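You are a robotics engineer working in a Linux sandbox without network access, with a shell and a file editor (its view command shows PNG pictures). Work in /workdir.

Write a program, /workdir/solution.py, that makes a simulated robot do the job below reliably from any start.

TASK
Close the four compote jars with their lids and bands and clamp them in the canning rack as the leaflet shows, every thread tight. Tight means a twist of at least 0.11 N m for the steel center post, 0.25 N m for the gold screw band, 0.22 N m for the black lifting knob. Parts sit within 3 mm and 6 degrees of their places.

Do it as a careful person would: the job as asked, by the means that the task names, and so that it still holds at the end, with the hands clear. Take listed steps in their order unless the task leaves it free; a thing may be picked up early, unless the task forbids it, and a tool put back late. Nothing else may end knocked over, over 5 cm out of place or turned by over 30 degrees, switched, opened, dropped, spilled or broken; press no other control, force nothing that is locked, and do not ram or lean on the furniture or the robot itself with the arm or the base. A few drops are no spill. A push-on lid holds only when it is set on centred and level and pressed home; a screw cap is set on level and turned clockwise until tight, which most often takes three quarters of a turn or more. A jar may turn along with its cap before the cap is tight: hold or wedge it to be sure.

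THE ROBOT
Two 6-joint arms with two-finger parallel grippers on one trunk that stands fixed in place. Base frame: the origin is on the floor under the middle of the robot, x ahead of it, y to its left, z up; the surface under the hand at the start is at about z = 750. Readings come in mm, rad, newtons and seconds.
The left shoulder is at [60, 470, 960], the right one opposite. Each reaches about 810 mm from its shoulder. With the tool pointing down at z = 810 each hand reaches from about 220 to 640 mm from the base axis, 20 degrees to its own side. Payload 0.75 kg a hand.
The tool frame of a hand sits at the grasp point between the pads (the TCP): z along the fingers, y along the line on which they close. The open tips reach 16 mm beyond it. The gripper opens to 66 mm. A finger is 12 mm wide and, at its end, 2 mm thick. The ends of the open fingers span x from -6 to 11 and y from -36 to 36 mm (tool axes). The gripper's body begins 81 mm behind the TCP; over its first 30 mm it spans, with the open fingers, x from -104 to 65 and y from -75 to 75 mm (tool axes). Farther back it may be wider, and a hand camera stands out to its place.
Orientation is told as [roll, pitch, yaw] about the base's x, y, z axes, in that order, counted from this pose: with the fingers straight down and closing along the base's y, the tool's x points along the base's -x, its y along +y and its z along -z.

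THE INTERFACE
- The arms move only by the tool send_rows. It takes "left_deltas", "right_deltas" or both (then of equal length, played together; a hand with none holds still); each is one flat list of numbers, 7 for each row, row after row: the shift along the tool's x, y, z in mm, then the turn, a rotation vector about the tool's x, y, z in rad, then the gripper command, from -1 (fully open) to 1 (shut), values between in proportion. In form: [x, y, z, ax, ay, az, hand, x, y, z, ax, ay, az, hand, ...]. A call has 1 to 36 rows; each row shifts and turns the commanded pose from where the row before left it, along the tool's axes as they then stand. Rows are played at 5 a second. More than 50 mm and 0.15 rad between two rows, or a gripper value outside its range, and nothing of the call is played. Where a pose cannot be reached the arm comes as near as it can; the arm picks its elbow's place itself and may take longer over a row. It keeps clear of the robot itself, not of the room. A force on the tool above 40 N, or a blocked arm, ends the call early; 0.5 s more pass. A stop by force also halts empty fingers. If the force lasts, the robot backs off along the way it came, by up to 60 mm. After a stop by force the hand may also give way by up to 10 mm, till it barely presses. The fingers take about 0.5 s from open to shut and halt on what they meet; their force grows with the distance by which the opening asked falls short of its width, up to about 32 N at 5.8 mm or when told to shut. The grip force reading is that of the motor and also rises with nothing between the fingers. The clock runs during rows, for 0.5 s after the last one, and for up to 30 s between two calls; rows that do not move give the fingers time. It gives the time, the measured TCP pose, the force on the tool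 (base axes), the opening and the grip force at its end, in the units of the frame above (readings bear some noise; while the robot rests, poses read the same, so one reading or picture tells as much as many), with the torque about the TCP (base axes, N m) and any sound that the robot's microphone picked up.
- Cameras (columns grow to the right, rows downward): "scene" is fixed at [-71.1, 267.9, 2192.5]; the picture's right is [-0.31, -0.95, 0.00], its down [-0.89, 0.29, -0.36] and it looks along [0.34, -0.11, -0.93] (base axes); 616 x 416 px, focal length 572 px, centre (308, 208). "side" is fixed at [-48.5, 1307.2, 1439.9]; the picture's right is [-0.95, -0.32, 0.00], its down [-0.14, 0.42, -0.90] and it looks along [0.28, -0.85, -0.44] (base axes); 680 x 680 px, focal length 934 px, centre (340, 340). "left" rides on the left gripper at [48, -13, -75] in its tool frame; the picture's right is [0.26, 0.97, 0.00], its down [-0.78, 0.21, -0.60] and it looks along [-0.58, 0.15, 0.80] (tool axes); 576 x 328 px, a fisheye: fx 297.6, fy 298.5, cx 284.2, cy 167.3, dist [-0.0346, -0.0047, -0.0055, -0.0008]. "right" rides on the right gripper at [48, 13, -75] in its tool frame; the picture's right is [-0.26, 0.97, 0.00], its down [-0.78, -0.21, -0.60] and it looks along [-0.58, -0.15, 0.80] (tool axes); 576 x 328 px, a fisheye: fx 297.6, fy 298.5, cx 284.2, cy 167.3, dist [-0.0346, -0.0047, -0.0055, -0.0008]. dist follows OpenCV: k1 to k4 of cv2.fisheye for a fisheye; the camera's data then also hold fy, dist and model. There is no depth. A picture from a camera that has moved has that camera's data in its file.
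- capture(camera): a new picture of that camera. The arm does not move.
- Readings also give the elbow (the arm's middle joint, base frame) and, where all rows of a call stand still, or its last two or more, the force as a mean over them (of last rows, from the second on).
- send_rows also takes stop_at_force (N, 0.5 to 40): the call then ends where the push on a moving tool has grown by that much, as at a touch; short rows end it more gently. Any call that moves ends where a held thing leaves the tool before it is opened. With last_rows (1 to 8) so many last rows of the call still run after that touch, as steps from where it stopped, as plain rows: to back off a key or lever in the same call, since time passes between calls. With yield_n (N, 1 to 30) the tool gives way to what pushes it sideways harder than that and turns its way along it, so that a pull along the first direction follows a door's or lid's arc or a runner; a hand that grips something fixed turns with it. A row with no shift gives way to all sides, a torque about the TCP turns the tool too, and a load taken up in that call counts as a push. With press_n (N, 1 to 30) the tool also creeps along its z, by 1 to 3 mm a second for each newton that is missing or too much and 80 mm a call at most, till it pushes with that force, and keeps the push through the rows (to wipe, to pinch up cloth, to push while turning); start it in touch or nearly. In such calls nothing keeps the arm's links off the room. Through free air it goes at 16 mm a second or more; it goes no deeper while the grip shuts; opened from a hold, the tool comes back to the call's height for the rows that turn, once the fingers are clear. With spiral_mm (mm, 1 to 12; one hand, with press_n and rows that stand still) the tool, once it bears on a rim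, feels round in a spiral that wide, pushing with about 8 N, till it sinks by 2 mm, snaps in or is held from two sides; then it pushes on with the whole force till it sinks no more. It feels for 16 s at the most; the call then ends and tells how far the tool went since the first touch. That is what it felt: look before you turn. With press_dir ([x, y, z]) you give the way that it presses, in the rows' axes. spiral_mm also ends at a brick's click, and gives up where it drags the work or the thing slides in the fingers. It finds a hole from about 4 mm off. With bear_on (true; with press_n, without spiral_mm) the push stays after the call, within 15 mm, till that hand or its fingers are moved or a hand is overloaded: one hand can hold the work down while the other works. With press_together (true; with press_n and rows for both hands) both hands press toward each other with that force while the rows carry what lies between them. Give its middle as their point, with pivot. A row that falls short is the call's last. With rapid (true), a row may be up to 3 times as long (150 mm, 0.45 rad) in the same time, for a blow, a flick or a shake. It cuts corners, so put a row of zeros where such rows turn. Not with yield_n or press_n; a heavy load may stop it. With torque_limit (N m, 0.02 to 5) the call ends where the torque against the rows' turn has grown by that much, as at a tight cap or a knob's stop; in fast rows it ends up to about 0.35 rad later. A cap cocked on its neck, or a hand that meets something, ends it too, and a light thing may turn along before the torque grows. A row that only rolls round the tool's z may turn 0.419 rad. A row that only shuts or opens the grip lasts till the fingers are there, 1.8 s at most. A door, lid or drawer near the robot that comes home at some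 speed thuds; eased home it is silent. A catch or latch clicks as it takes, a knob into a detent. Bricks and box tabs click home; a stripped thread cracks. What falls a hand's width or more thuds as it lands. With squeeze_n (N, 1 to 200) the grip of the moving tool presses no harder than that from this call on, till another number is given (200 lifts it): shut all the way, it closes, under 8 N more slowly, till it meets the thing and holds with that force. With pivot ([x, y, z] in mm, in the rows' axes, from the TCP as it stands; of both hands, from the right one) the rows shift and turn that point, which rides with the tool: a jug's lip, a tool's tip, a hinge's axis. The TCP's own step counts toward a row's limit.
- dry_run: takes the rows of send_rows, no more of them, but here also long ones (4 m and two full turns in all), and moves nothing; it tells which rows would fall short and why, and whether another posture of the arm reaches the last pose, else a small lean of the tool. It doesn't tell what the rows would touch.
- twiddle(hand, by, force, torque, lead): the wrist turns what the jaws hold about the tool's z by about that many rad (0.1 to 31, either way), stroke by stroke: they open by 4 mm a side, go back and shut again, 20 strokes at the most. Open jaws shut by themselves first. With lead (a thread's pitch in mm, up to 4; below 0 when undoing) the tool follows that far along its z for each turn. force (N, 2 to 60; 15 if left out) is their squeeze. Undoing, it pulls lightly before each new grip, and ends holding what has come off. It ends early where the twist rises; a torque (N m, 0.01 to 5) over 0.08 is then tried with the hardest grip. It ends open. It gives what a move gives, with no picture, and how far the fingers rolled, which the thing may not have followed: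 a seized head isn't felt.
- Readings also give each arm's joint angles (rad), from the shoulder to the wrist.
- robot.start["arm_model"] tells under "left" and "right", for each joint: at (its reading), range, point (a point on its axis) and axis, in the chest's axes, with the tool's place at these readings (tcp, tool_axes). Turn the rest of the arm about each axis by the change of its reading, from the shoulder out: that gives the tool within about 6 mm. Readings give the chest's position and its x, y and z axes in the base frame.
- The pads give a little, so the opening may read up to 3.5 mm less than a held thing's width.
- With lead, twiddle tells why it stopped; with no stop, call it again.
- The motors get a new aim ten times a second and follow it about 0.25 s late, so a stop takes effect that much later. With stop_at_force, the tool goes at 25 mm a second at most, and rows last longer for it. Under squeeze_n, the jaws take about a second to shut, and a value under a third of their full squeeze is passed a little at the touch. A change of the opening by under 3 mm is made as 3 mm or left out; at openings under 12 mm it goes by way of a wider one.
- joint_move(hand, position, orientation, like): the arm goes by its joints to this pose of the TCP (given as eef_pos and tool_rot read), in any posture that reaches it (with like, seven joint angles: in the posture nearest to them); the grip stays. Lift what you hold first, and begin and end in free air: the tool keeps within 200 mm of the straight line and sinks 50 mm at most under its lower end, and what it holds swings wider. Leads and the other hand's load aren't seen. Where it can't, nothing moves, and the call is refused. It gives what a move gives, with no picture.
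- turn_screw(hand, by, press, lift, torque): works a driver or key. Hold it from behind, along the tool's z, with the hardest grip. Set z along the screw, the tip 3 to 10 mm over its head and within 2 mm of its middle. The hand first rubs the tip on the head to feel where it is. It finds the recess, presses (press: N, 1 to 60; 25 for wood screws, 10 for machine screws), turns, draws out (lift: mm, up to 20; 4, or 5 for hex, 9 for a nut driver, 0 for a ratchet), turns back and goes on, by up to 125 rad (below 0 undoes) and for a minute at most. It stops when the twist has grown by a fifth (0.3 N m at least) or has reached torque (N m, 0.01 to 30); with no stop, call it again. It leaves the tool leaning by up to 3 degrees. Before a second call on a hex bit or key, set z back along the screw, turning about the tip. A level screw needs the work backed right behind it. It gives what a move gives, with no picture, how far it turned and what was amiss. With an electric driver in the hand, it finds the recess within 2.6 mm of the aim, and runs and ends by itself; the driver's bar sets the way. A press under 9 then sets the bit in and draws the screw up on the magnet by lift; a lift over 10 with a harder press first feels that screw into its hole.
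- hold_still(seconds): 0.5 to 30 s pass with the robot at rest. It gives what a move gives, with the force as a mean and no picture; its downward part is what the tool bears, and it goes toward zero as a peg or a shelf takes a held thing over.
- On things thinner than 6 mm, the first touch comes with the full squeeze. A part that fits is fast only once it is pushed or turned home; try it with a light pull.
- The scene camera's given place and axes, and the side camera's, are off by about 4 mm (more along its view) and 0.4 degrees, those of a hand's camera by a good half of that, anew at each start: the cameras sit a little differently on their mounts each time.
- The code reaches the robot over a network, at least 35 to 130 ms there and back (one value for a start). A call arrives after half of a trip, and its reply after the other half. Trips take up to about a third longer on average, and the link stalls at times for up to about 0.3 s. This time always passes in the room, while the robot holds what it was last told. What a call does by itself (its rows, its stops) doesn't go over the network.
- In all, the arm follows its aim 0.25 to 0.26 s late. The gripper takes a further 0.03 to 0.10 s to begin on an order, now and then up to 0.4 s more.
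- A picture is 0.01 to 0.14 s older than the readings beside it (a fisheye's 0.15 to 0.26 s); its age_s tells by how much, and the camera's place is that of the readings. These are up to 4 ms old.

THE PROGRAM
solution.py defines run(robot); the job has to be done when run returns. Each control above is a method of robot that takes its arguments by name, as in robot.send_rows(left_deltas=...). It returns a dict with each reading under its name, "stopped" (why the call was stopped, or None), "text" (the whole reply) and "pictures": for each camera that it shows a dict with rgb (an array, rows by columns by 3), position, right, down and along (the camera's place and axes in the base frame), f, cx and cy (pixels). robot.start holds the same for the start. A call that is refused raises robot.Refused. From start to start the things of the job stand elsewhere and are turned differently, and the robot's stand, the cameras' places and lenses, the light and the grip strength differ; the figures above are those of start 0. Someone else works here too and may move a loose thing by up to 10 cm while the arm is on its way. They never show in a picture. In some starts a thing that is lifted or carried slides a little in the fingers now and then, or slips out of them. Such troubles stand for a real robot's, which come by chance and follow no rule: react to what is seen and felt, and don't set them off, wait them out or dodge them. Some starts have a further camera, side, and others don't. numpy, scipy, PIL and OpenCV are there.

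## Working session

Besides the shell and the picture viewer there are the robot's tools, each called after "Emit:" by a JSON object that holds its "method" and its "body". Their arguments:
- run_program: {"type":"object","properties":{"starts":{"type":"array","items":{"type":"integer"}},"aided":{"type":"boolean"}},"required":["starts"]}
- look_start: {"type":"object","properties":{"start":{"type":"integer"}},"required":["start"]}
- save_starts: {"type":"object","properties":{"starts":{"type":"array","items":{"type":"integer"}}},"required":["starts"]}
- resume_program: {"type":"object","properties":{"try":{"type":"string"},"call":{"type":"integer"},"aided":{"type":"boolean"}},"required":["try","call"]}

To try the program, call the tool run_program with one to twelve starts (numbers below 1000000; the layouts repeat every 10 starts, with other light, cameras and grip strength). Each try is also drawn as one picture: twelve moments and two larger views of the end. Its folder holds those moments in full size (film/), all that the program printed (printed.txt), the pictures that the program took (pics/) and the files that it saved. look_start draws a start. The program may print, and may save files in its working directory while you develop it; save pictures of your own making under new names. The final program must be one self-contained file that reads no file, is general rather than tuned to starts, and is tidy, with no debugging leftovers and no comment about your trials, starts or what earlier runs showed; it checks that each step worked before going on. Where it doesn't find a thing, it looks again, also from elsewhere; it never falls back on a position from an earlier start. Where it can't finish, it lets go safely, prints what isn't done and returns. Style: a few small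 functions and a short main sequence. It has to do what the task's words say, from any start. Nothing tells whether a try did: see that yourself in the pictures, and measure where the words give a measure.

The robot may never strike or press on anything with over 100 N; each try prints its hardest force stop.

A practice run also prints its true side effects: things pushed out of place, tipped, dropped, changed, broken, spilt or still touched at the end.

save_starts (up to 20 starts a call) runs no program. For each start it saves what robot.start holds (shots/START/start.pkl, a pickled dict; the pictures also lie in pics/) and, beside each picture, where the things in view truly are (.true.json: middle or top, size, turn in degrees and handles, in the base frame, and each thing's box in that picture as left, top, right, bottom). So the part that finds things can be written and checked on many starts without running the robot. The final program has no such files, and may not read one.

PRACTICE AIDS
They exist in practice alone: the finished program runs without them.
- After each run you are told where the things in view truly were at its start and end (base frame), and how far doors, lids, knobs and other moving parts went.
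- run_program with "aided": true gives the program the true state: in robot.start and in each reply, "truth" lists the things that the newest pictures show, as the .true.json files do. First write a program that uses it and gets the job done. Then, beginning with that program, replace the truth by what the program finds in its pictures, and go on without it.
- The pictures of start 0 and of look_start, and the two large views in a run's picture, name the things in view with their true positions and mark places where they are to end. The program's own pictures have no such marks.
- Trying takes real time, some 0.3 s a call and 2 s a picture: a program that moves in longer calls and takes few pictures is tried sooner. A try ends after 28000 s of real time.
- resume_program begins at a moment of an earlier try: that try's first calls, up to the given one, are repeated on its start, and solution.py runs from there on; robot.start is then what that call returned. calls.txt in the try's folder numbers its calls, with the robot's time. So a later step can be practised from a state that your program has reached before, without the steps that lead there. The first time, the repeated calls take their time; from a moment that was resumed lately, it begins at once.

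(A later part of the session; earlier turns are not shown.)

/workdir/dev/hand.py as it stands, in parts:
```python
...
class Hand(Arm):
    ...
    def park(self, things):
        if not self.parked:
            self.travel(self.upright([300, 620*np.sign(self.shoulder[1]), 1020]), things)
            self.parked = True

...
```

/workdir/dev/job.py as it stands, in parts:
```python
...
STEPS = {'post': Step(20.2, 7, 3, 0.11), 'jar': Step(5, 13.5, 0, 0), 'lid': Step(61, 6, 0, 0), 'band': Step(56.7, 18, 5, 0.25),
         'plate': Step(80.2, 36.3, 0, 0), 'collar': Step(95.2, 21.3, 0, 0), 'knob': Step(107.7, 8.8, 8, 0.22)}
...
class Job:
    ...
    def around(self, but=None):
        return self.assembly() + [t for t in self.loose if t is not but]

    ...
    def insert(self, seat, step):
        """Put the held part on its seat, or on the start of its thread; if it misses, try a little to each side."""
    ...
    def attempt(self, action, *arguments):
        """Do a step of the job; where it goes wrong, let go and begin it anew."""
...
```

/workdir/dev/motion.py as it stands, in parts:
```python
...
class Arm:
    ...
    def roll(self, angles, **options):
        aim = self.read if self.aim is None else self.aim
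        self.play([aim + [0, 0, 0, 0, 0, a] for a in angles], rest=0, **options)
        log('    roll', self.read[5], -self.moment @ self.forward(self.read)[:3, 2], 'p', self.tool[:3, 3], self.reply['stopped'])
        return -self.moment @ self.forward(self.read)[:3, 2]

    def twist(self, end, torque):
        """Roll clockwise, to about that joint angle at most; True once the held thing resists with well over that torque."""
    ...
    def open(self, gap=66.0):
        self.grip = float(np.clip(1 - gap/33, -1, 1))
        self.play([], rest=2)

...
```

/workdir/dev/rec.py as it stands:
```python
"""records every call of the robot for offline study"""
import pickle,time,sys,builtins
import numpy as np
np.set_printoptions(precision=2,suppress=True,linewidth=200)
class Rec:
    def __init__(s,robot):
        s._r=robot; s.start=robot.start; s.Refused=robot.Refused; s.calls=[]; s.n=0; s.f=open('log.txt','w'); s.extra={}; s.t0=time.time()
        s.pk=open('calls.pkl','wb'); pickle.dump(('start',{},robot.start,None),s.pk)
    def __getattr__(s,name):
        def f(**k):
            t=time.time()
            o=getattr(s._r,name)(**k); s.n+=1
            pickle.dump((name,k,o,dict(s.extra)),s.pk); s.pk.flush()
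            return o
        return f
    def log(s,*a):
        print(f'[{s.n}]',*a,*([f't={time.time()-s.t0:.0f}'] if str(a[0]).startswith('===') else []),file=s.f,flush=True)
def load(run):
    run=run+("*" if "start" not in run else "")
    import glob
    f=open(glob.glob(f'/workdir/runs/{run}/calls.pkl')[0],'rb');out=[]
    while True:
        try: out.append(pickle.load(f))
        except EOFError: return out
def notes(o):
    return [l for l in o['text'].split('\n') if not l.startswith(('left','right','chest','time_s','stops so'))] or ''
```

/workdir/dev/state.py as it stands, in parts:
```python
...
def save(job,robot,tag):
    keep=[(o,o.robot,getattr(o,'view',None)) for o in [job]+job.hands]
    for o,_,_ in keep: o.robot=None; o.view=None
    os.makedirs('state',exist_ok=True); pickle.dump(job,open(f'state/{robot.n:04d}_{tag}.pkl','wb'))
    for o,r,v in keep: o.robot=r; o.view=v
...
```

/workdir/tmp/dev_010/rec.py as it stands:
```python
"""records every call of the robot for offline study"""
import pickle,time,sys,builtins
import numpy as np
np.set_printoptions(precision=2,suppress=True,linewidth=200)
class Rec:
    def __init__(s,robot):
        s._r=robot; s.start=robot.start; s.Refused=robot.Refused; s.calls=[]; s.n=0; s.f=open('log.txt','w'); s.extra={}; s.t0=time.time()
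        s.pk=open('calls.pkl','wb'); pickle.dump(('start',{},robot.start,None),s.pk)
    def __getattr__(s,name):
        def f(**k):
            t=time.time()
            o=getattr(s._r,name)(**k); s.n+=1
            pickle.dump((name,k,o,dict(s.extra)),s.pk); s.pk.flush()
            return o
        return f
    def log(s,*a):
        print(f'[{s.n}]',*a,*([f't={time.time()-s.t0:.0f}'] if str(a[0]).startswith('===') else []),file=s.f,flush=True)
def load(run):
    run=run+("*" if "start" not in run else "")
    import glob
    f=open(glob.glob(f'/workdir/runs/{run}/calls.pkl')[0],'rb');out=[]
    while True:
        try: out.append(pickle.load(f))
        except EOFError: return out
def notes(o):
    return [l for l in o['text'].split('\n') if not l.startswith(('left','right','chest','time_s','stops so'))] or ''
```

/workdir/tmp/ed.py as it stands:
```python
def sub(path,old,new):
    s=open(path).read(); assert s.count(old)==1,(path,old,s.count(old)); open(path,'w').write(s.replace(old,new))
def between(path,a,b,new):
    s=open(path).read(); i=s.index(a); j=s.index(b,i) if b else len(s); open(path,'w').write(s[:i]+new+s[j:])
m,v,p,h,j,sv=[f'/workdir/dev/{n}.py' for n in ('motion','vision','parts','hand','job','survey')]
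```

```bash
cd /workdir; cut -c1-220 runs/012_start26/log.txt; cat runs/012_start26/printed.txt | tail -5
```

```text
[261] === fit knob t=0
[262] travel left [300.0 620.0 1020.0] safe 915.95 err [-0.24 -1.51 4.02] None
[263] survey band(553,-215)0.71 band(619,-100)0.68 band(559,-379)0.61 band(471,-413)0.40 lid(603,-311)0.61 lid(350,-363)0.60 lid(426,-190)0.58 lid(314,-190)0.54 knob(529,-300)0.40 jar(326,416)0.45 jar(435,350)0.42 jar(35
[264] travel right [528.5 -300.4 847.0] safe 825.00 err [-4.82 -0.43 -0.73] None
[265]   upright knob [539.5 -302.9 762.1] 0.58 59
[265] move aside knob right 0 [539.5 -302.9 774.6] to [342.1 1.80 762.0] tilt 0.17
[266] travel right [540.3 -302.5 817.1] safe 825.13 err [-0.35 -3.66 -1.66] None
[267]   again [-0.18 -0.37 -0.30] 0.57 57
[268]     settled 1
[278]     settled 9
[279]   gripped True 32.30 [3.15 0.53 25.0] [3.60 0.70 0.20]
[280] travel right [342.9 4.66 809.0] safe 904.89 err [-1.97 -0.58 -3.54] None
[281]   slid? 0.19 0.47 [2.14 -0.20 1.21 0.02 0.60 0.06]
[281]   held [2.14 -0.20 1.21 0.02 0.60 0.06] 0.47 35 at [1.00 -0.18 23.8] gap 32.30
[282]     settled 1
[283]   set down [2.01 0.83 1.10] [-0.90 -2.20 8.80]
[287] travel right [300.0 -620.0 1020.0] safe 895.11 err [-0.58 -0.69 6.73] None
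[288] travel left [342.1 1.80 847.0] safe 915.95 err [-2.54 -1.08 1.66] None
[289]   upright knob [331.5 7.40 762.4] 0.64 64
[290] travel left [332.2 7.18 817.4] safe 895.11 err [2.23 0.06 0.09] None
[291]   again [-0.16 -0.34 0.47] 0.60 60
[292]     settled 1
[299]     settled 6
[300]   gripped True 32.50 [1.27 -0.70 24.4] [1.90 -2.60 -0.60]
[300]   room 94.17
[301] travel left [425.5 103.4 922.6] safe 925.15 err [3.70 1.32 0.18] None
[302]   held [0.54 -0.40 0.55 0.12 0.30 -0.06] 0.53 40 at [0.61 0.07 23.9] gap 32.50
[302]   rack [1.61 -0.02 -0.45 0.01 -0.25 0.47] 0.68 79 at [426.8 102.5 761.3] [0.09 -0.14 2.10]
[306]     settled 4
[306]   lined up 0 True [-1.66 0.08 17.8 -0.12 1.66 -0.10]
[307]   held [-0.25 0.03 0.20 -0.06 0.12 0.89] 0.52 40 at [0.80 -0.08 23.6] gap 32.50
[307]   rack [-0.60 0.44 0.03 -0.11 0.15 0.48] 0.64 65 at [426.2 102.9 761.3] [-0.02 0.01 2.58]
[318]     settled 11
[318]   lined up 0 True [-0.36 -0.23 11.4 0.33 0.29 0.90]
[319]   enter [-0.36 1.21 7.87 0.49 -0.03 0.81] [-2.40 0.90 3.10]
[320]   press [-0.45 1.12 7.85 0.40 -0.17 0.66] [1.20 -2.00 12.0]
[322]     roll 2.57 0.01 p [425.0 102.6 899.4] None
[323]   pull 0.50 [1.65 1.43 7.20 -0.59 -0.21 74.0] [5.10 -6.40 -3.50]
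[327]   rack [-2.57 0.72 0.22 -0.02 -0.06 -0.80] 0.81 91 at [423.6 103.5 761.5] [-0.03 -0.05 1.77]
[327]   sighted knob [-0.61 0.92 -0.24 0.03 0.01 2.12] 0.47 47
[329]     settled 2
[330]   gripped True 32.30 [-0.10 -0.24 24.8] [2.90 -3.00 -0.10]
[333]     roll 2.58 0.06 p [423.6 102.8 899.9] None
[333]   stroke 0 False [-0.30 0.52 5.89 -0.87 -0.25 119.0] 32.30 None
[337]   rack [-0.26 0.24 -0.01 0.01 -0.01 -0.08] 0.76 87 at [423.4 103.7 761.5] [-0.02 -0.06 1.69]
[337]   sighted knob [-0.59 0.93 0.30 0.03 0.02 2.85] 0.44 44
[340]     settled 3
[341]   gripped True 32.30 [0.88 -0.03 24.4] [1.30 -0.20 6.40]
[344]     roll 2.56 -0.00 p [423.0 102.9 899.0] None
[344]   stroke 1 False [-0.96 0.27 5.30 -0.74 0.42 119.7] 32.10 None
[348]   rack [-0.11 0.37 0.04 0.07 0.03 0.19] 0.77 86 at [423.2 104.1 761.6] [0.05 -0.02 1.88]
[348]   sighted knob [-0.53 0.79 0.12 -0.02 0.11 2.00] 0.46 46
[349]     settled 1
[350]   gripped True 32.10 [0.43 -0.14 23.9] [2.30 -2.60 -0.10]
[353]     roll 2.64 0.02 p [422.8 103.4 897.5] None
[353]   stroke 2 False [-0.45 0.31 4.36 -0.32 0.61 115.0] 32.30 None
[357]   rack [-0.29 0.28 -0.11 -0.09 -0.02 -0.20] 0.77 89 at [422.9 104.4 761.5] [-0.04 -0.05 1.69]
[357]   sighted knob [-0.75 0.71 0.21 0.09 0.16 3.66] 0.51 50
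[359]     settled 2
[360]   gripped True 32.30 [0.95 0.34 24.1] [-1.00 -0.80 0.20]
[363]     roll 2.63 0.03 p [422.2 103.9 896.8] None
[363]   stroke 3 False [-0.67 0.39 3.55 -0.27 -0.11 116.0] 32.30 None
[367]   rack [0.14 0.03 0.04 0.02 -0.05 -0.18] 0.76 87 at [423.1 104.4 761.5] [-0.02 -0.10 1.51]
[367]   sighted knob [-0.59 0.61 0.07 -0.04 0.26 4.82] 0.49 49
[368]     settled 1
[369]   gripped True 32.30 [0.85 -0.12 24.1] [0.70 -1.70 0.40]
[372]     roll 2.61 0.03 p [421.9 103.8 895.9] None
[372]   stroke 4 False [-0.55 0.70 2.55 0.27 0.25 116.7] 32.30 None
[376]   rack [-0.69 0.24 0.03 -0.04 0.04 0.04] 0.78 87 at [422.4 104.6 761.5] [-0.06 -0.06 1.55]
[376]   sighted knob [-0.53 0.73 0.31 -0.07 -0.01 5.07] 0.46 46
[382]     settled 6
[383]   gripped True 32.30 [0.66 0.32 23.6] [-3.60 2.90 -0.30]
[386]     roll 2.59 0.03 p [422.2 104.1 894.9] None
[386]   stroke 5 False [-1.11 0.32 2.01 0.50 -0.40 118.4] 32.30 None
[390]   rack [-0.15 0.00 -0.00 0.07 0.03 0.03] 0.82 90 at [422.2 104.6 761.5] [0.01 -0.03 1.58]
[390]   sighted knob [-0.67 0.67 0.28 0.06 -0.04 4.40] 0.46 46
[391]     settled 1
[392]   gripped True 32.30 [0.19 -0.25 25.5] [-1.70 2.50 1.00]
[395]     roll 2.57 0.03 p [422.0 104.6 895.7] None
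[395]   stroke 6 False [-0.06 0.16 0.97 0.19 -0.68 120.0] 32.30 None
[399]   rack [-1.14 1.25 -0.05 -0.12 0.02 -0.33] 0.82 80 at [421.1 105.8 761.5] [-0.11 -0.02 1.25]
[399]   sighted knob [-0.88 1.02 0.47 -0.02 0.12 4.87] 0.47 47
[399]     settled 0
[400]   gripped True 32.30 [0.84 0.15 25.2] [1.30 -0.60 0.00]
[402]     roll -0.93 -0.19 p [422.8 105.1 895.2] stopped in row 13 (left hand): the torque grew by the amount asked; the commanded pose is now the measured one
[404]     roll -0.91 0.20 p [422.7 105.1 895.0] None
[405]     roll -0.85 0.15 p [422.7 105.1 895.0] None
[406]     roll -0.81 0.17 p [422.7 105.1 895.0] None
[407]     roll -0.76 0.21 p [422.7 105.1 895.0] None
[408]     roll -0.71 0.23 p [422.8 105.1 895.0] None
[409]     roll -0.67 0.24 p [422.7 105.0 895.0] None
[410]     roll -0.61 0.25 p [422.9 105.0 894.9] None
[411]     roll -0.57 0.31 p [422.8 105.0 894.9] None
[412]     roll -0.53 0.35 p [422.8 104.9 894.9] None
[413]     roll -0.47 0.29 p [422.7 104.9 894.9] None
[414]     roll -0.42 0.27 p [422.7 104.9 894.9] None
[415]     roll -0.37 0.30 p [422.7 104.9 894.9] None
[416]     roll -0.34 0.55 p [422.9 104.8 894.8] None
[417]     roll -0.31 0.65 p [422.5 104.9 894.8] None
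[417]   stroke 7 True [-1.17 0.30 0.48 0.27 0.66 -75.5] 32.10 None
[421]   rack [0.15 0.11 0.03 0.09 0.07 -0.45] 0.77 86 at [421.2 106.0 761.5] [-0.02 0.05 0.80]
[421]   sighted knob [-0.04 -0.95 0.73 0.08 0.09 9.58] 0.54 55
[422] travel left [300.0 620.0 1020.0] safe 932.23 err [-1.67 -2.73 5.76] None
[422] === done t=497
```

View /workdir/runs/012_start26/film.png

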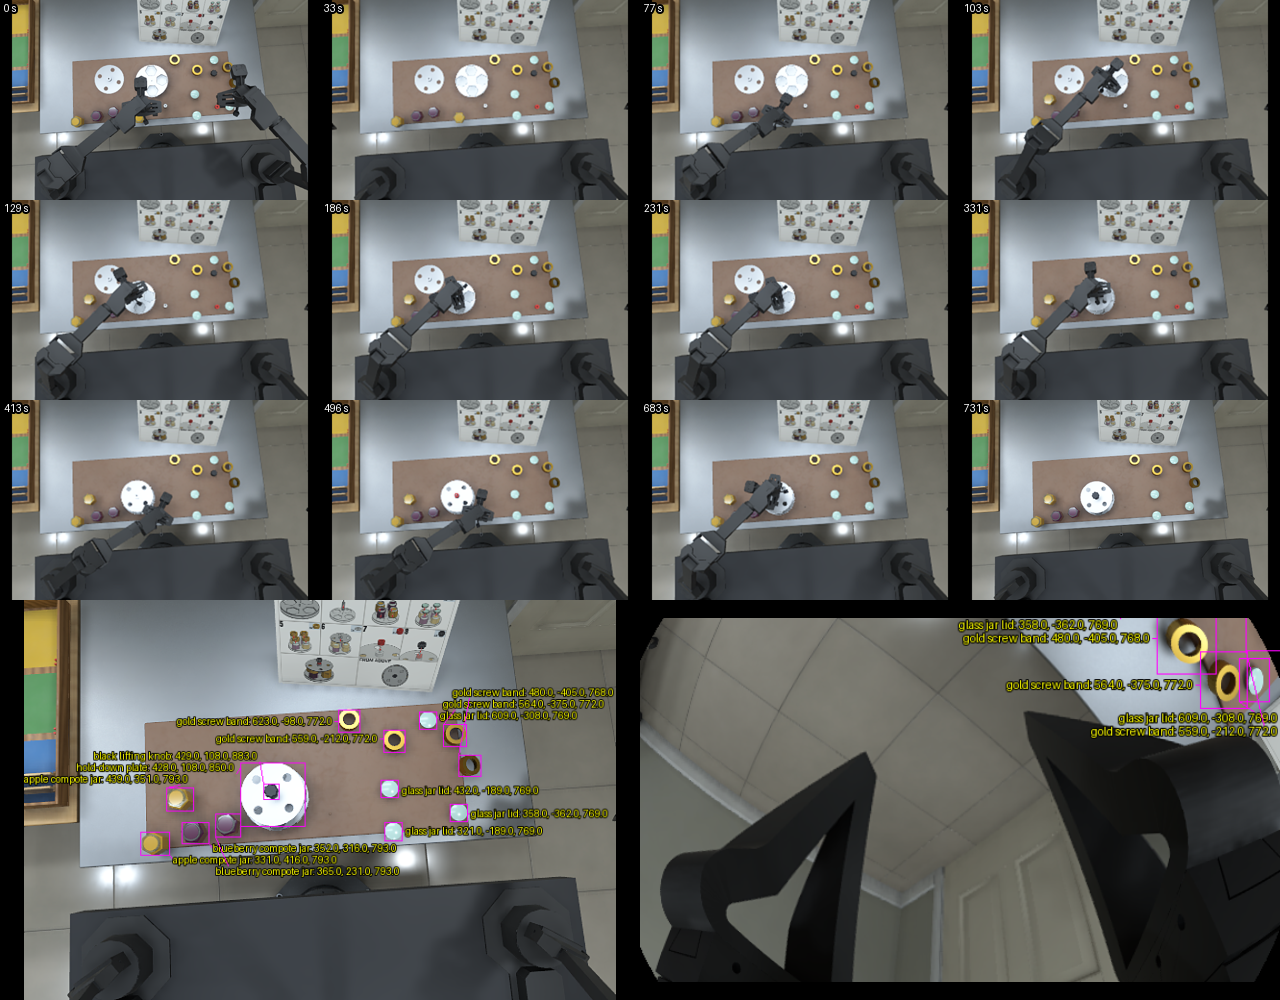

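```bash
cd /workdir; cat > tmp/t40.py <<'EOF'
import sys; sys.path.insert(0,'/workdir/dev')
from rec import *
c=load('012_start26')
for i,(n,k,o,e) in enumerate(c):
    if i+261<386: continue
    t={x['name'] if 'name' in x else str(x)[:20]:x for x in (o.get('truth') or [])}
    s=' '.join(f"{k[:9]}:{v.get('middle')}/{v.get('turn',v.get('turned'))}" for k,v in t.items() if any(w in k for w in('knob','post','plate','collar')))
    print(i+261,n,o.get('left_finger_gap'),o.get('left_finger_force'),o.get('left_moment'),o.get('left_joint angles',[0])[-1],notes(o)[:2] if n!='capture' else '',s)
print(c[-3][2].get('truth')[:2])
EOF
python3 tmp/t40.py | cut -c1-330
```

```text
386 send_rows 32.3 32.6 [0.21, 0.22, 0.03] -2.587  hold-down:None/None red colla:None/None steel cen:None/None black lif:None/None
387 send_rows 32.3 32.8 [0.25, -0.1, 0.02] -2.587  hold-down:None/None red colla:None/None steel cen:None/None black lif:None/None
388 send_rows 52.4 0.0 [-0.04, -0.04, 0.0] -2.587  hold-down:None/None red colla:None/None steel cen:None/None black lif:None/None
389 send_rows 52.4 0.1 [-0.05, -0.02, 0.0] 2.126  hold-down:None/None red colla:None/None steel cen:None/None black lif:None/None
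390 capture None None None 0  hold-down:None/None red colla:None/None steel cen:None/None black lif:None/None
391 send_rows 52.4 0.0 [-0.07, -0.05, 0.0] 2.129  hold-down:None/None red colla:None/None steel cen:None/None black lif:None/None
392 send_rows 32.3 32.9 [-0.03, 0.24, -0.03] 2.131  hold-down:None/None red colla:None/None steel cen:None/None black lif:None/None
393 send_rows 32.3 33.0 [-0.03, 0.09, 0.01] 2.129  hold-down:None/None red colla:None/None steel cen:None/None black lif:None/None
394 send_rows 32.3 31.9 [0.13, 0.32, 0.05] -1.47  hold-down:None/None red colla:None/None steel cen:None/None black lif:None/None
395 send_rows 32.3 32.7 [0.25, -0.06, 0.04] -2.566  hold-down:None/None red colla:None/None steel cen:None/None black lif:None/None
396 send_rows 32.3 32.8 [0.29, 0.01, 0.01] -2.567  hold-down:None/None red colla:None/None steel cen:None/None black lif:None/None
397 send_rows 52.4 0.0 [-0.02, -0.04, 0.0] -2.567  hold-down:None/None red colla:None/None steel cen:None/None black lif:None/None
398 send_rows 52.4 0.0 [-0.05, -0.05, -0.01] 2.142  hold-down:None/None red colla:None/None steel cen:None/None black lif:None/None
399 capture None None None 0  hold-down:None/None red colla:None/None steel cen:None/None black lif:None/None
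400 send_rows 32.3 32.4 [0.03, 0.06, -0.01] 2.149  hold-down:None/None red colla:None/None steel cen:None/None black lif:None/None
401 send_rows 32.3 32.9 [-0.09, 0.18, -0.04] 2.149  hold-down:None/None red colla:None/None steel cen:None/None black lif:None/None
402 send_rows 32.3 33.3 [0.51, 0.25, -0.18] 0.932 ['stopped in row 13 (left hand): the torque grew by the amount asked; the commanded pose is now the measured one'] hold-down:None/None red colla:None/None steel cen:None/None black lif:None/None
403 joint_move 32.3 32.7 [0.16, 0.06, -0.05] 0.932  hold-down:None/None red colla:None/None steel cen:None/None black lif:None/None
404 send_rows 32.3 33.0 [0.37, 0.16, 0.21] 0.906  hold-down:None/None red colla:None/None steel cen:None/None black lif:None/None
405 send_rows 32.3 32.8 [0.39, 0.15, 0.16] 0.85  hold-down:None/None red colla:None/None steel cen:None/None black lif:None/None
406 send_rows 32.3 33.0 [0.4, 0.16, 0.18] 0.806  hold-down:None/None red colla:None/None steel cen:None/None black lif:None/None
407 send_rows 32.3 33.1 [0.36, 0.14, 0.22] 0.759  hold-down:None/None red colla:None/None steel cen:None/None black lif:None/None
408 send_rows 32.3 33.0 [0.39, 0.1, 0.24] 0.712  hold-down:None/None red colla:None/None steel cen:None/None black lif:None/None
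409 send_rows 32.3 32.5 [0.4, 0.1, 0.25] 0.665  hold-down:None/None red colla:None/None steel cen:None/None black lif:None/None
410 send_rows 32.3 32.9 [0.4, 0.07, 0.26] 0.614  hold-down:None/None red colla:None/None steel cen:None/None black lif:None/None
411 send_rows 32.3 32.1 [0.36, 0.04, 0.32] 0.565  hold-down:None/None red colla:None/None steel cen:None/None black lif:None/None
412 send_rows 32.3 32.9 [0.32, 0.04, 0.36] 0.525  hold-down:None/None red colla:None/None steel cen:None/None black lif:None/None
413 send_rows 32.3 32.8 [0.3, 0.07, 0.3] 0.471  hold-down:None/None red colla:None/None steel cen:None/None black lif:None/None
414 send_rows 32.3 32.8 [0.33, 0.03, 0.28] 0.419  hold-down:None/None red colla:None/None steel cen:None/None black lif:None/None
415 send_rows 32.3 32.6 [0.32, 0.0, 0.31] 0.37  hold-down:None/None red colla:None/None steel cen:None/None black lif:None/None
416 send_rows 32.1 32.8 [-0.01, -0.02, 0.55] 0.344  hold-down:None/None red colla:None/None steel cen:None/None black lif:None/None
417 send_rows 32.1 32.5 [0.04, -0.09, 0.65] 0.309  hold-down:None/None red colla:None/None steel cen:None/None black lif:None/None
418 send_rows 32.1 32.3 [-0.02, -0.17, 0.07] 0.307  hold-down:None/None red colla:None/None steel cen:None/None black lif:None/None
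419 send_rows 52.2 0.0 [-0.02, -0.09, 0.02] 0.305  hold-down:None/None red colla:None/None steel cen:None/None black lif:None/None
420 send_rows 52.2 0.0 [-0.06, -0.03, -0.03] 0.312  hold-down:None/None red colla:None/None steel cen:None/None black lif:None/None
421 capture None None None 0  hold-down:None/None red colla:None/None steel cen:None/None black lif:None/None
422 send_rows 52.2 0.1 [0.04, -0.1, 0.02] 0.03  hold-down:None/None red colla:None/None steel cen:None/None black lif:None/None
[{'name': 'apple compote jar', 'centre': [439.0, 351.0, 793.0], 'size': [50.0, 58.0, 62.0], 'yaw': 164.0, 'tilt': 0, 'foot_top_z': [762.0, 824.0]}, {'name': 'glass jar lid', 'centre': [358.0, -362.0, 769.0], 'size': [44.0, 44.0, 14.0], 'yaw': 23.0, 'tilt': 0, 'foot_top_z': [762.0, 776.0]}]
```

```bash
cd /workdir; cat > tmp/t40.py <<'EOF'
import sys; sys.path.insert(0,'/workdir/dev')
from rec import *
c=load('012_start26')
for i,(n,k,o,e) in enumerate(c):
    if i+261<318: continue
    t={x['name']:x for x in (o.get('truth') or [])}
    s=' '.join(f"{k[:9]}:{v.get('centre')}/{v.get('yaw')}/{v.get('tilt')}" for k,v in t.items() if any(w in k for w in('knob','post','plate','collar')))
    if n=='capture' or i+261>400: print(i+261,n,o.get('left_joint angles',[0])[-1],s)
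EOF
python3 tmp/t40.py | cut -c1-330
```

```text
327 capture 0 hold-down:[431.0, 106.0, 850.0]/-179.0/0 red colla:[430.0, 105.0, 864.0]/-59.0/0 steel cen:[431.0, 105.0, 830.0]/45.0/0 black lif:[431.0, 105.0, 888.0]/-102.0/0
337 capture 0 hold-down:[430.0, 106.0, 850.0]/-179.0/0 red colla:[430.0, 105.0, 864.0]/-60.0/0 steel cen:[431.0, 105.0, 830.0]/45.0/0 black lif:[431.0, 105.0, 888.0]/-10.0/0
348 capture 0 hold-down:[430.0, 106.0, 850.0]/-179.0/0 red colla:[430.0, 105.0, 864.0]/-60.0/0 steel cen:[431.0, 105.0, 830.0]/45.0/0 black lif:[431.0, 105.0, 887.0]/82.0/0
357 capture 0 hold-down:[430.0, 106.0, 850.0]/-179.0/0 red colla:[430.0, 106.0, 864.0]/-60.0/0 steel cen:[430.0, 106.0, 830.0]/45.0/0 black lif:[430.0, 106.0, 886.0]/168.0/0
367 capture 0 hold-down:[430.0, 106.0, 850.0]/-179.0/0 red colla:[430.0, 106.0, 864.0]/-60.0/0 steel cen:[430.0, 106.0, 830.0]/45.0/0 black lif:[430.0, 106.0, 885.0]/-100.0/0
376 capture 0 hold-down:[429.0, 107.0, 850.0]/-179.0/0 red colla:[429.0, 106.0, 864.0]/-60.0/0 steel cen:[430.0, 106.0, 830.0]/45.0/0 black lif:[430.0, 106.0, 885.0]/-9.0/0
390 capture 0 hold-down:[429.0, 107.0, 850.0]/-179.0/0 red colla:[429.0, 106.0, 864.0]/-60.0/0 steel cen:[430.0, 106.0, 830.0]/45.0/0 black lif:[430.0, 106.0, 884.0]/82.0/0
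399 capture 0 hold-down:[429.0, 107.0, 850.0]/-179.0/0 red colla:[429.0, 107.0, 864.0]/-60.0/0 steel cen:[429.0, 107.0, 830.0]/45.0/0 black lif:[429.0, 107.0, 883.0]/174.0/0
401 send_rows 2.149 hold-down:[429.0, 108.0, 850.0]/-179.0/0 red colla:[429.0, 107.0, 864.0]/-60.0/0 steel cen:[430.0, 107.0, 830.0]/45.0/0 black lif:[429.0, 107.0, 883.0]/174.0/0
402 send_rows 0.932 hold-down:[428.0, 108.0, 850.0]/-179.0/0 red colla:[428.0, 108.0, 864.0]/-60.0/0 steel cen:[429.0, 107.0, 830.0]/45.0/0 black lif:[429.0, 107.0, 883.0]/105.0/0
403 joint_move 0.932 hold-down:[428.0, 108.0, 850.0]/-179.0/0 red colla:[428.0, 108.0, 864.0]/-60.0/0 steel cen:[429.0, 107.0, 830.0]/45.0/0 black lif:[429.0, 107.0, 883.0]/105.0/0
404 send_rows 0.906 hold-down:[428.0, 108.0, 850.0]/-179.0/0 red colla:[428.0, 108.0, 864.0]/-60.0/0 steel cen:[429.0, 107.0, 830.0]/45.0/0 black lif:[429.0, 107.0, 883.0]/103.0/0
405 send_rows 0.85 hold-down:[428.0, 108.0, 850.0]/-179.0/0 red colla:[428.0, 108.0, 864.0]/-60.0/0 steel cen:[429.0, 107.0, 830.0]/45.0/0 black lif:[429.0, 107.0, 883.0]/100.0/0
406 send_rows 0.806 hold-down:[428.0, 108.0, 850.0]/-179.0/0 red colla:[428.0, 108.0, 864.0]/-60.0/0 steel cen:[429.0, 107.0, 830.0]/45.0/0 black lif:[429.0, 107.0, 883.0]/98.0/0
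407 send_rows 0.759 hold-down:[428.0, 108.0, 850.0]/-179.0/0 red colla:[428.0, 108.0, 864.0]/-60.0/0 steel cen:[429.0, 107.0, 830.0]/45.0/0 black lif:[429.0, 107.0, 883.0]/95.0/0
408 send_rows 0.712 hold-down:[428.0, 108.0, 850.0]/-179.0/0 red colla:[428.0, 108.0, 864.0]/-60.0/0 steel cen:[429.0, 107.0, 830.0]/45.0/0 black lif:[429.0, 107.0, 883.0]/92.0/0
409 send_rows 0.665 hold-down:[428.0, 108.0, 850.0]/-179.0/0 red colla:[428.0, 108.0, 864.0]/-60.0/0 steel cen:[429.0, 107.0, 830.0]/45.0/0 black lif:[429.0, 107.0, 883.0]/90.0/0
410 send_rows 0.614 hold-down:[428.0, 108.0, 850.0]/-179.0/0 red colla:[428.0, 108.0, 864.0]/-60.0/0 steel cen:[429.0, 107.0, 830.0]/45.0/0 black lif:[429.0, 107.0, 883.0]/87.0/0
411 send_rows 0.565 hold-down:[428.0, 108.0, 850.0]/-180.0/0 red colla:[428.0, 108.0, 864.0]/-60.0/0 steel cen:[429.0, 107.0, 830.0]/45.0/0 black lif:[429.0, 107.0, 883.0]/84.0/0
412 send_rows 0.525 hold-down:[428.0, 108.0, 850.0]/-180.0/0 red colla:[428.0, 108.0, 864.0]/-60.0/0 steel cen:[429.0, 107.0, 830.0]/45.0/0 black lif:[429.0, 107.0, 883.0]/82.0/0
413 send_rows 0.471 hold-down:[428.0, 108.0, 850.0]/-180.0/0 red colla:[428.0, 108.0, 864.0]/-60.0/0 steel cen:[429.0, 107.0, 830.0]/45.0/0 black lif:[429.0, 107.0, 883.0]/79.0/0
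414 send_rows 0.419 hold-down:[428.0, 108.0, 850.0]/-180.0/0 red colla:[428.0, 108.0, 864.0]/-60.0/0 steel cen:[429.0, 107.0, 830.0]/45.0/0 black lif:[429.0, 107.0, 883.0]/76.0/0
415 send_rows 0.37 hold-down:[428.0, 108.0, 850.0]/-180.0/0 red colla:[428.0, 108.0, 864.0]/-60.0/0 steel cen:[429.0, 107.0, 830.0]/45.0/0 black lif:[429.0, 107.0, 883.0]/73.0/0
416 send_rows 0.344 hold-down:[428.0, 108.0, 850.0]/-180.0/0 red colla:[428.0, 108.0, 864.0]/-60.0/0 steel cen:[429.0, 107.0, 830.0]/45.0/0 black lif:[429.0, 107.0, 883.0]/73.0/0
417 send_rows 0.309 hold-down:[428.0, 108.0, 850.0]/-180.0/0 red colla:[428.0, 108.0, 864.0]/-60.0/0 steel cen:[429.0, 107.0, 830.0]/45.0/0 black lif:[429.0, 107.0, 883.0]/73.0/0
418 send_rows 0.307 hold-down:[428.0, 108.0, 850.0]/-180.0/0 red colla:[428.0, 108.0, 864.0]/-60.0/0 steel cen:[429.0, 107.0, 830.0]/45.0/0 black lif:[429.0, 107.0, 883.0]/72.0/0
419 send_rows 0.305 hold-down:[428.0, 108.0, 850.0]/-180.0/0 red colla:[428.0, 108.0, 864.0]/-61.0/0 steel cen:[429.0, 108.0, 830.0]/44.0/0 black lif:[429.0, 108.0, 883.0]/72.0/0
420 send_rows 0.312 hold-down:[428.0, 108.0, 850.0]/-180.0/0 red colla:[428.0, 108.0, 864.0]/-61.0/0 steel cen:[429.0, 108.0, 830.0]/44.0/0 black lif:[429.0, 108.0, 883.0]/72.0/0
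421 capture 0 hold-down:[428.0, 108.0, 850.0]/-180.0/0 red colla:[428.0, 108.0, 864.0]/-61.0/0 steel cen:[429.0, 108.0, 830.0]/44.0/0 black lif:[429.0, 108.0, 883.0]/72.0/0
422 send_rows 0.03 hold-down:[428.0, 108.0, 850.0]/-180.0/0 red colla:[428.0, 108.0, 864.0]/-61.0/0 steel cen:[429.0, 108.0, 830.0]/44.0/0 black lif:[429.0, 108.0, 883.0]/72.0/0
```

```bash
cd /workdir; for r in 21 22 25 26 29 30; do echo $r; awk '/=== fit post/,/=== fit plate/' runs/011_start$r/log.txt | grep -E "roll|stroke" | tail -12 | awk '{printf "%s/%s ", $3,$4} END {print ""}'; done; grep -l band runs/010*/log.txt; awk '/=== fit band/,0' runs/010_start1/log.txt | grep -E "roll|stroke" | head -60 | cut -c1-100
```

```text
21
2.58/0.02 0/False 2.54/0.02 1/False 2.59/0.04 2/False 0.36/-0.18 0.38/0.20 0.43/0.22 0.48/0.25 3/True 
22
0/False 2.63/-0.01 1/False 2.58/0.06 2/False 0.33/-0.16 0.36/0.22 0.40/0.18 0.46/0.23 0.51/0.21 0.54/0.33 3/True 
25
0/False 2.56/0.07 1/False 2.62/0.04 2/False 0.36/-0.15 0.39/0.19 0.44/0.23 0.49/0.20 0.54/0.21 0.57/0.34 3/True 
26
2.60/-0.00 0/False 2.56/0.08 1/False 2.62/0.03 2/False 0.37/-0.23 0.39/0.23 0.44/0.24 0.49/0.28 3/True 
29
2.63/0.02 1/False 2.60/0.04 2/False 0.36/-0.19 0.38/0.21 0.43/0.24 0.48/0.17 0.53/0.19 0.57/0.30 0.61/0.32 3/True 
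30
2.60/0.04 0/False 2.57/0.03 1/False 2.63/0.03 2/False 0.41/-0.17 0.43/0.23 0.48/0.21 0.53/0.22 3/True 
runs/010_start1/log.txt
runs/010_start14/log.txt
```

```bash
cd /workdir; for r in 010_start1 010_start14; do echo $r; grep -nE "===|roll|stroke|twist" runs/$r/log.txt | cut -c1-120 | tail -42; done
```

```text
010_start1
110:[135]     roll 0.16 -0.00 lag [0.00 -0.38 0.18 -0.08 -0.00 0.26] p [466.3 125.4 834.6]
111:[136]     roll 0.36 0.03 lag [0.01 -0.38 0.17 -0.10 0.00 0.26] p [466.3 125.4 834.6]
112:[137]     roll 0.56 0.04 lag [-0.02 -0.38 0.16 -0.08 0.05 0.20] p [466.5 125.5 834.5]
113:[138]     roll 0.76 0.01 lag [-0.02 -0.38 0.16 -0.08 0.04 0.14] p [466.5 125.5 834.5]
114:[139]     roll 0.96 0.04 lag [-0.01 -0.38 0.16 -0.11 0.04 0.51] p [466.5 125.5 834.5]
115:[140]     roll 1.16 0.01 lag [-0.02 -0.39 0.16 -0.10 0.05 0.38] p [466.6 125.5 834.5]
116:[141]     roll 1.36 0.04 lag [-0.02 -0.52 0.37 -0.10 -0.14 0.25] p [466.7 125.5 834.2]
117:[142]     roll 1.56 0.02 lag [-0.03 -0.53 0.38 -0.09 -0.14 0.35] p [466.7 125.5 834.2]
118:[143]     roll 1.76 -0.00 lag [-0.03 -0.49 0.31 -0.10 -0.05 0.13] p [466.8 125.4 834.2]
119:[144]     roll 1.96 0.03 lag [-0.03 -0.49 0.32 -0.09 -0.04 0.22] p [466.8 125.4 834.2]
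120:[145]     roll 2.16 0.03 lag [-0.03 -0.50 0.32 -0.09 -0.05 0.27] p [466.8 125.4 834.2]
121:[146]     roll 2.36 0.04 lag [-0.01 -0.50 0.31 -0.10 -0.00 0.33] p [466.8 125.2 834.1]
122:[147]     roll 2.56 0.04 lag [-0.02 -0.50 0.31 -0.08 0.01 0.38] p [466.8 125.3 834.1]
123:[148]     roll 2.76 -0.01 lag [0.00 -0.47 0.25 -0.09 0.03 0.12] p [466.5 125.2 834.1]
124:[148]   stroke 2 False [-0.09 -0.24 0.14 -0.29 0.09 62.4] 17.50 None
128:[156]     roll -2.27 0.04 lag [-0.02 -0.43 0.34 0.05 -0.04 0.41] p [466.2 124.2 835.4]
129:[157]     roll -2.07 0.07 lag [-0.01 -0.44 0.35 0.05 -0.07 0.23] p [466.1 124.2 835.4]
130:[158]     roll -1.87 0.02 lag [0.01 -0.42 0.32 -0.01 -0.11 0.51] p [465.8 124.4 835.4]
131:[159]     roll -1.67 0.03 lag [-0.01 -0.42 0.30 0.05 -0.11 0.46] p [465.8 124.4 835.3]
132:[160]     roll -1.47 0.06 lag [0.00 -0.43 0.32 0.02 -0.22 0.53] p [465.5 124.6 835.3]
133:[161]     roll -1.27 0.02 lag [0.01 -0.43 0.31 0.01 -0.23 0.42] p [465.5 124.7 835.3]
134:[162]     roll -1.07 0.03 lag [0.01 -0.43 0.32 -0.02 -0.32 0.43] p [465.3 124.9 835.3]
135:[163]     roll -0.87 0.07 lag [0.00 -0.40 0.25 -0.00 -0.30 0.59] p [465.2 125.0 835.3]
136:[164]     roll -0.67 -0.02 lag [-0.02 -0.39 0.24 -0.00 -0.33 0.19] p [465.2 125.3 835.3]
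137:[165]     roll -0.48 0.01 lag [-0.00 -0.40 0.26 -0.10 -0.40 0.70] p [465.2 125.5 835.3]
138:[166]     roll -0.27 0.02 lag [-0.02 -0.41 0.23 -0.09 -0.40 0.60] p [465.1 125.7 835.0]
139:[167]     roll -0.07 0.04 lag [-0.03 -0.42 0.23 -0.10 -0.42 0.24] p [465.1 125.9 835.0]
140:[168]     roll 0.13 0.06 lag [-0.06 -0.41 0.22 -0.09 -0.42 0.52] p [465.2 126.1 835.0]
141:[169]     roll 0.32 0.12 lag [-0.07 -0.42 0.23 -0.12 -0.41 0.86] p [465.4 126.2 835.0]
142:[170]     roll 0.38 0.17 lag [-0.07 -0.41 0.19 -0.11 -0.34 0.99] p [465.5 126.1 834.9]
143:[171]     roll 0.43 0.20 lag [-0.09 -0.41 0.22 -0.12 -0.32 1.22] p [465.8 126.2 835.1]
144:[172]     roll 0.49 0.19 lag [-0.10 -0.41 0.23 -0.12 -0.32 1.56] p [465.8 126.2 835.1]
145:[173]     roll 0.55 0.25 lag [-0.09 -0.41 0.23 -0.13 -0.32 1.60] p [465.8 126.2 835.1]
146:[173]   stroke 3 True [0.65 -0.48 1.13 0.87 0.57 -172.7] 17.50 None
149:[177] === fit jar t=320
173:[215] === fit jar t=382
198:[255] === fit jar t=443
221:[299] === fit jar t=525
246:[338] === fit lid t=588
277:[389] === fit lid t=655
368:[544] === fit lid t=957
411:[629] === fit lid t=1121
010_start14
618:[918]     roll -0.43 0.07 lag [-0.10 -0.33 -0.24 0.25 -0.18 0.46] p [455.0 -95.2 844.4]
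619:[919]     roll -0.22 0.08 lag [-0.11 -0.35 -0.23 0.24 -0.17 0.12] p [454.9 -95.1 844.3]
620:[920]     roll -0.02 0.08 lag [-0.13 -0.35 -0.23 0.25 -0.17 0.20] p [454.8 -95.0 844.3]
621:[921]     roll 0.18 0.05 lag [-0.15 -0.34 -0.23 0.23 -0.17 0.29] p [454.7 -94.8 844.3]
622:[921]   stroke 0 False [0.99 0.51 6.89 -2.38 -1.16 -117.4] 51.50 None
627:[932]     roll -1.66 0.06 lag [-0.13 -0.18 -0.46 0.05 0.03 0.35] p [456.5 -96.0 843.3]
628:[933]     roll -1.46 0.06 lag [-0.13 -0.19 -0.49 0.05 0.14 0.30] p [456.7 -95.9 843.0]
629:[934]     roll -1.26 0.03 lag [-0.12 -0.21 -0.49 0.05 0.15 0.36] p [456.8 -96.0 842.9]
630:[935]     roll -1.06 0.03 lag [-0.13 -0.19 -0.51 0.07 0.16 0.44] p [456.8 -96.0 842.9]
631:[936]     roll -0.86 0.04 lag [-0.12 -0.20 -0.56 0.08 0.24 0.37] p [456.9 -96.0 842.6]
632:[937]     roll -0.66 0.05 lag [-0.14 -0.21 -0.57 0.15 0.23 0.38] p [456.8 -96.1 842.4]
633:[938]     roll -0.46 0.04 lag [-0.15 -0.22 -0.64 0.15 0.28 0.44] p [456.6 -96.2 842.0]
634:[939]     roll -0.26 0.05 lag [-0.15 -0.23 -0.66 0.09 0.27 0.28] p [456.4 -96.2 841.9]
635:[940]     roll -0.06 0.04 lag [-0.16 -0.29 -0.55 0.07 0.15 0.34] p [456.3 -96.1 841.8]
636:[941]     roll 0.14 0.07 lag [-0.17 -0.29 -0.55 0.07 0.14 0.39] p [456.1 -96.0 841.8]
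637:[941]   stroke 1 False [0.29 0.53 4.63 1.27 0.32 -114.1] 52.30 None
641:[953]     roll -1.68 0.05 lag [-0.02 0.00 -0.13 0.36 0.28 0.54] p [455.6 -95.3 844.5]
642:[954]     roll -1.47 0.06 lag [-0.02 0.01 -0.16 0.37 0.37 0.26] p [455.7 -95.2 844.4]
643:[955]     roll -1.27 0.06 lag [-0.04 -0.01 -0.15 0.38 0.39 0.25] p [455.7 -95.0 844.3]
644:[956]     roll -1.07 0.02 lag [-0.01 -0.02 -0.14 0.36 0.40 0.36] p [455.9 -95.2 844.2]
645:[957]     roll -0.87 0.06 lag [-0.01 -0.02 -0.15 0.37 0.45 0.45] p [456.0 -95.1 844.1]
646:[958]     roll -0.67 0.07 lag [0.00 -0.03 -0.14 0.39 0.41 0.32] p [456.0 -95.3 844.1]
647:[959]     roll -0.47 0.04 lag [0.01 -0.05 -0.14 0.44 0.43 0.27] p [456.2 -95.4 843.9]
648:[960]     roll -0.27 0.07 lag [0.02 -0.16 0.02 0.45 0.29 0.42] p [456.4 -95.4 843.6]
649:[961]     roll -0.07 0.06 lag [0.12 -0.14 -0.08 0.28 0.46 0.37] p [456.7 -95.7 843.3]
650:[962]     roll 0.13 0.03 lag [0.08 -0.13 -0.14 0.38 0.57 0.15] p [456.8 -95.6 843.2]
651:[962]   stroke 2 False [-0.17 0.42 4.51 -0.23 0.41 -114.4] 52.90 None
655:[970]     roll -1.66 0.01 lag [-0.03 -0.10 0.10 0.39 0.52 0.48] p [455.3 -95.9 842.8]
656:[971]     roll -1.46 0.05 lag [-0.04 -0.11 0.10 0.42 0.52 0.35] p [455.3 -96.0 842.7]
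657:[972]     roll -1.26 0.05 lag [-0.01 -0.11 0.10 0.31 0.54 0.42] p [455.3 -95.9 842.7]
658:[973]     roll -1.06 0.04 lag [-0.02 -0.13 0.09 0.36 0.58 0.29] p [455.4 -95.9 842.5]
659:[974]     roll -0.87 0.04 lag [-0.01 -0.10 0.02 0.33 0.60 0.53] p [455.2 -96.0 842.4]
660:[975]     roll -0.66 0.04 lag [0.00 -0.10 0.02 0.33 0.62 0.27] p [455.3 -96.1 842.4]
661:[976]     roll -0.46 0.08 lag [-0.00 -0.11 0.01 0.33 0.60 0.39] p [455.2 -96.1 842.2]
662:[977]     roll -0.26 0.03 lag [0.03 -0.11 0.02 0.31 0.56 0.45] p [455.3 -96.3 842.3]
663:[978]     roll -0.06 0.07 lag [0.02 -0.12 0.00 0.33 0.55 0.40] p [455.2 -96.4 842.2]
664:[979]     roll 0.14 0.06 lag [0.01 -0.21 0.04 0.19 0.16 0.22] p [453.8 -97.0 841.4]
665:[979]   stroke 3 False [2.52 -1.03 3.33 0.28 -0.60 -114.3] 51.70 None
669:[993]     roll -1.72 0.50 lag [-0.18 -0.16 0.05 0.28 0.54 3.45] p [454.8 -95.3 838.9]
670:[994]     roll -1.68 0.68 lag [-0.25 -0.17 0.09 0.29 0.47 4.26] p [454.3 -95.0 839.1]
671:[994]   stroke 4 True [-0.63 -0.05 3.30 0.39 0.01 -10.3] 51.50 None
674:[998] === fit band t=1977
```

```bash
cd /workdir; cat > tmp/e1.py <<'EOF'
import sys; sys.path.insert(0,'/workdir/tmp')
from ed import *
between(m,'    def twist(','    def open(','''    def twist(self, end, torque):
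        """Roll clockwise, to about that joint angle at most; True once the held thing has come to a stop or has long resisted with over that torque."""
        felt, firm, hard = self.roll(np.arange(0.1, end - self.read[5], 0.1), torque_limit=0.13), 0, 0
        for _ in range(45):
            if self.read[5] > min(end + (0.25 if felt > 0.13 else -0.15), JOINT_HIGH[5]):
                break
            felt = self.roll([0.2 if felt < 0.1 and self.reply['stopped'] is None else 0.05])
            firm, hard = firm + (felt > torque + 0.04), (hard + 1)*(felt > torque + 0.17)
            if firm > 12 or hard > 1 or felt > torque + 0.3:
                return True
        return False

''')
EOF
python3 tmp/e1.py
cat > solution.py <<'EOF'
import sys; sys.path.insert(0,'/workdir/dev')
from job import *; from rec import *; import dbg, traceback, state
def run(robot):
    robot=dbg.robot=Rec(robot)
    try: main(robot)
    except Exception: log(traceback.format_exc()); print(traceback.format_exc()[-200:])
def main(robot):
    job=Job(robot);job.attempt(job.prepare);state.save(job,robot,'prepared')
    job.attempt(job.bring_rack)
    for name in STEPS:
        for k in range(KINDS[name].count):
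            state.save(job,robot,name)
            job.attempt(job.fit,name)
    for h in job.hands: h.park(job.around())
    log('=== done')
EOF
cp -r dev tmp/dev_012
```

```text
(no output)
```

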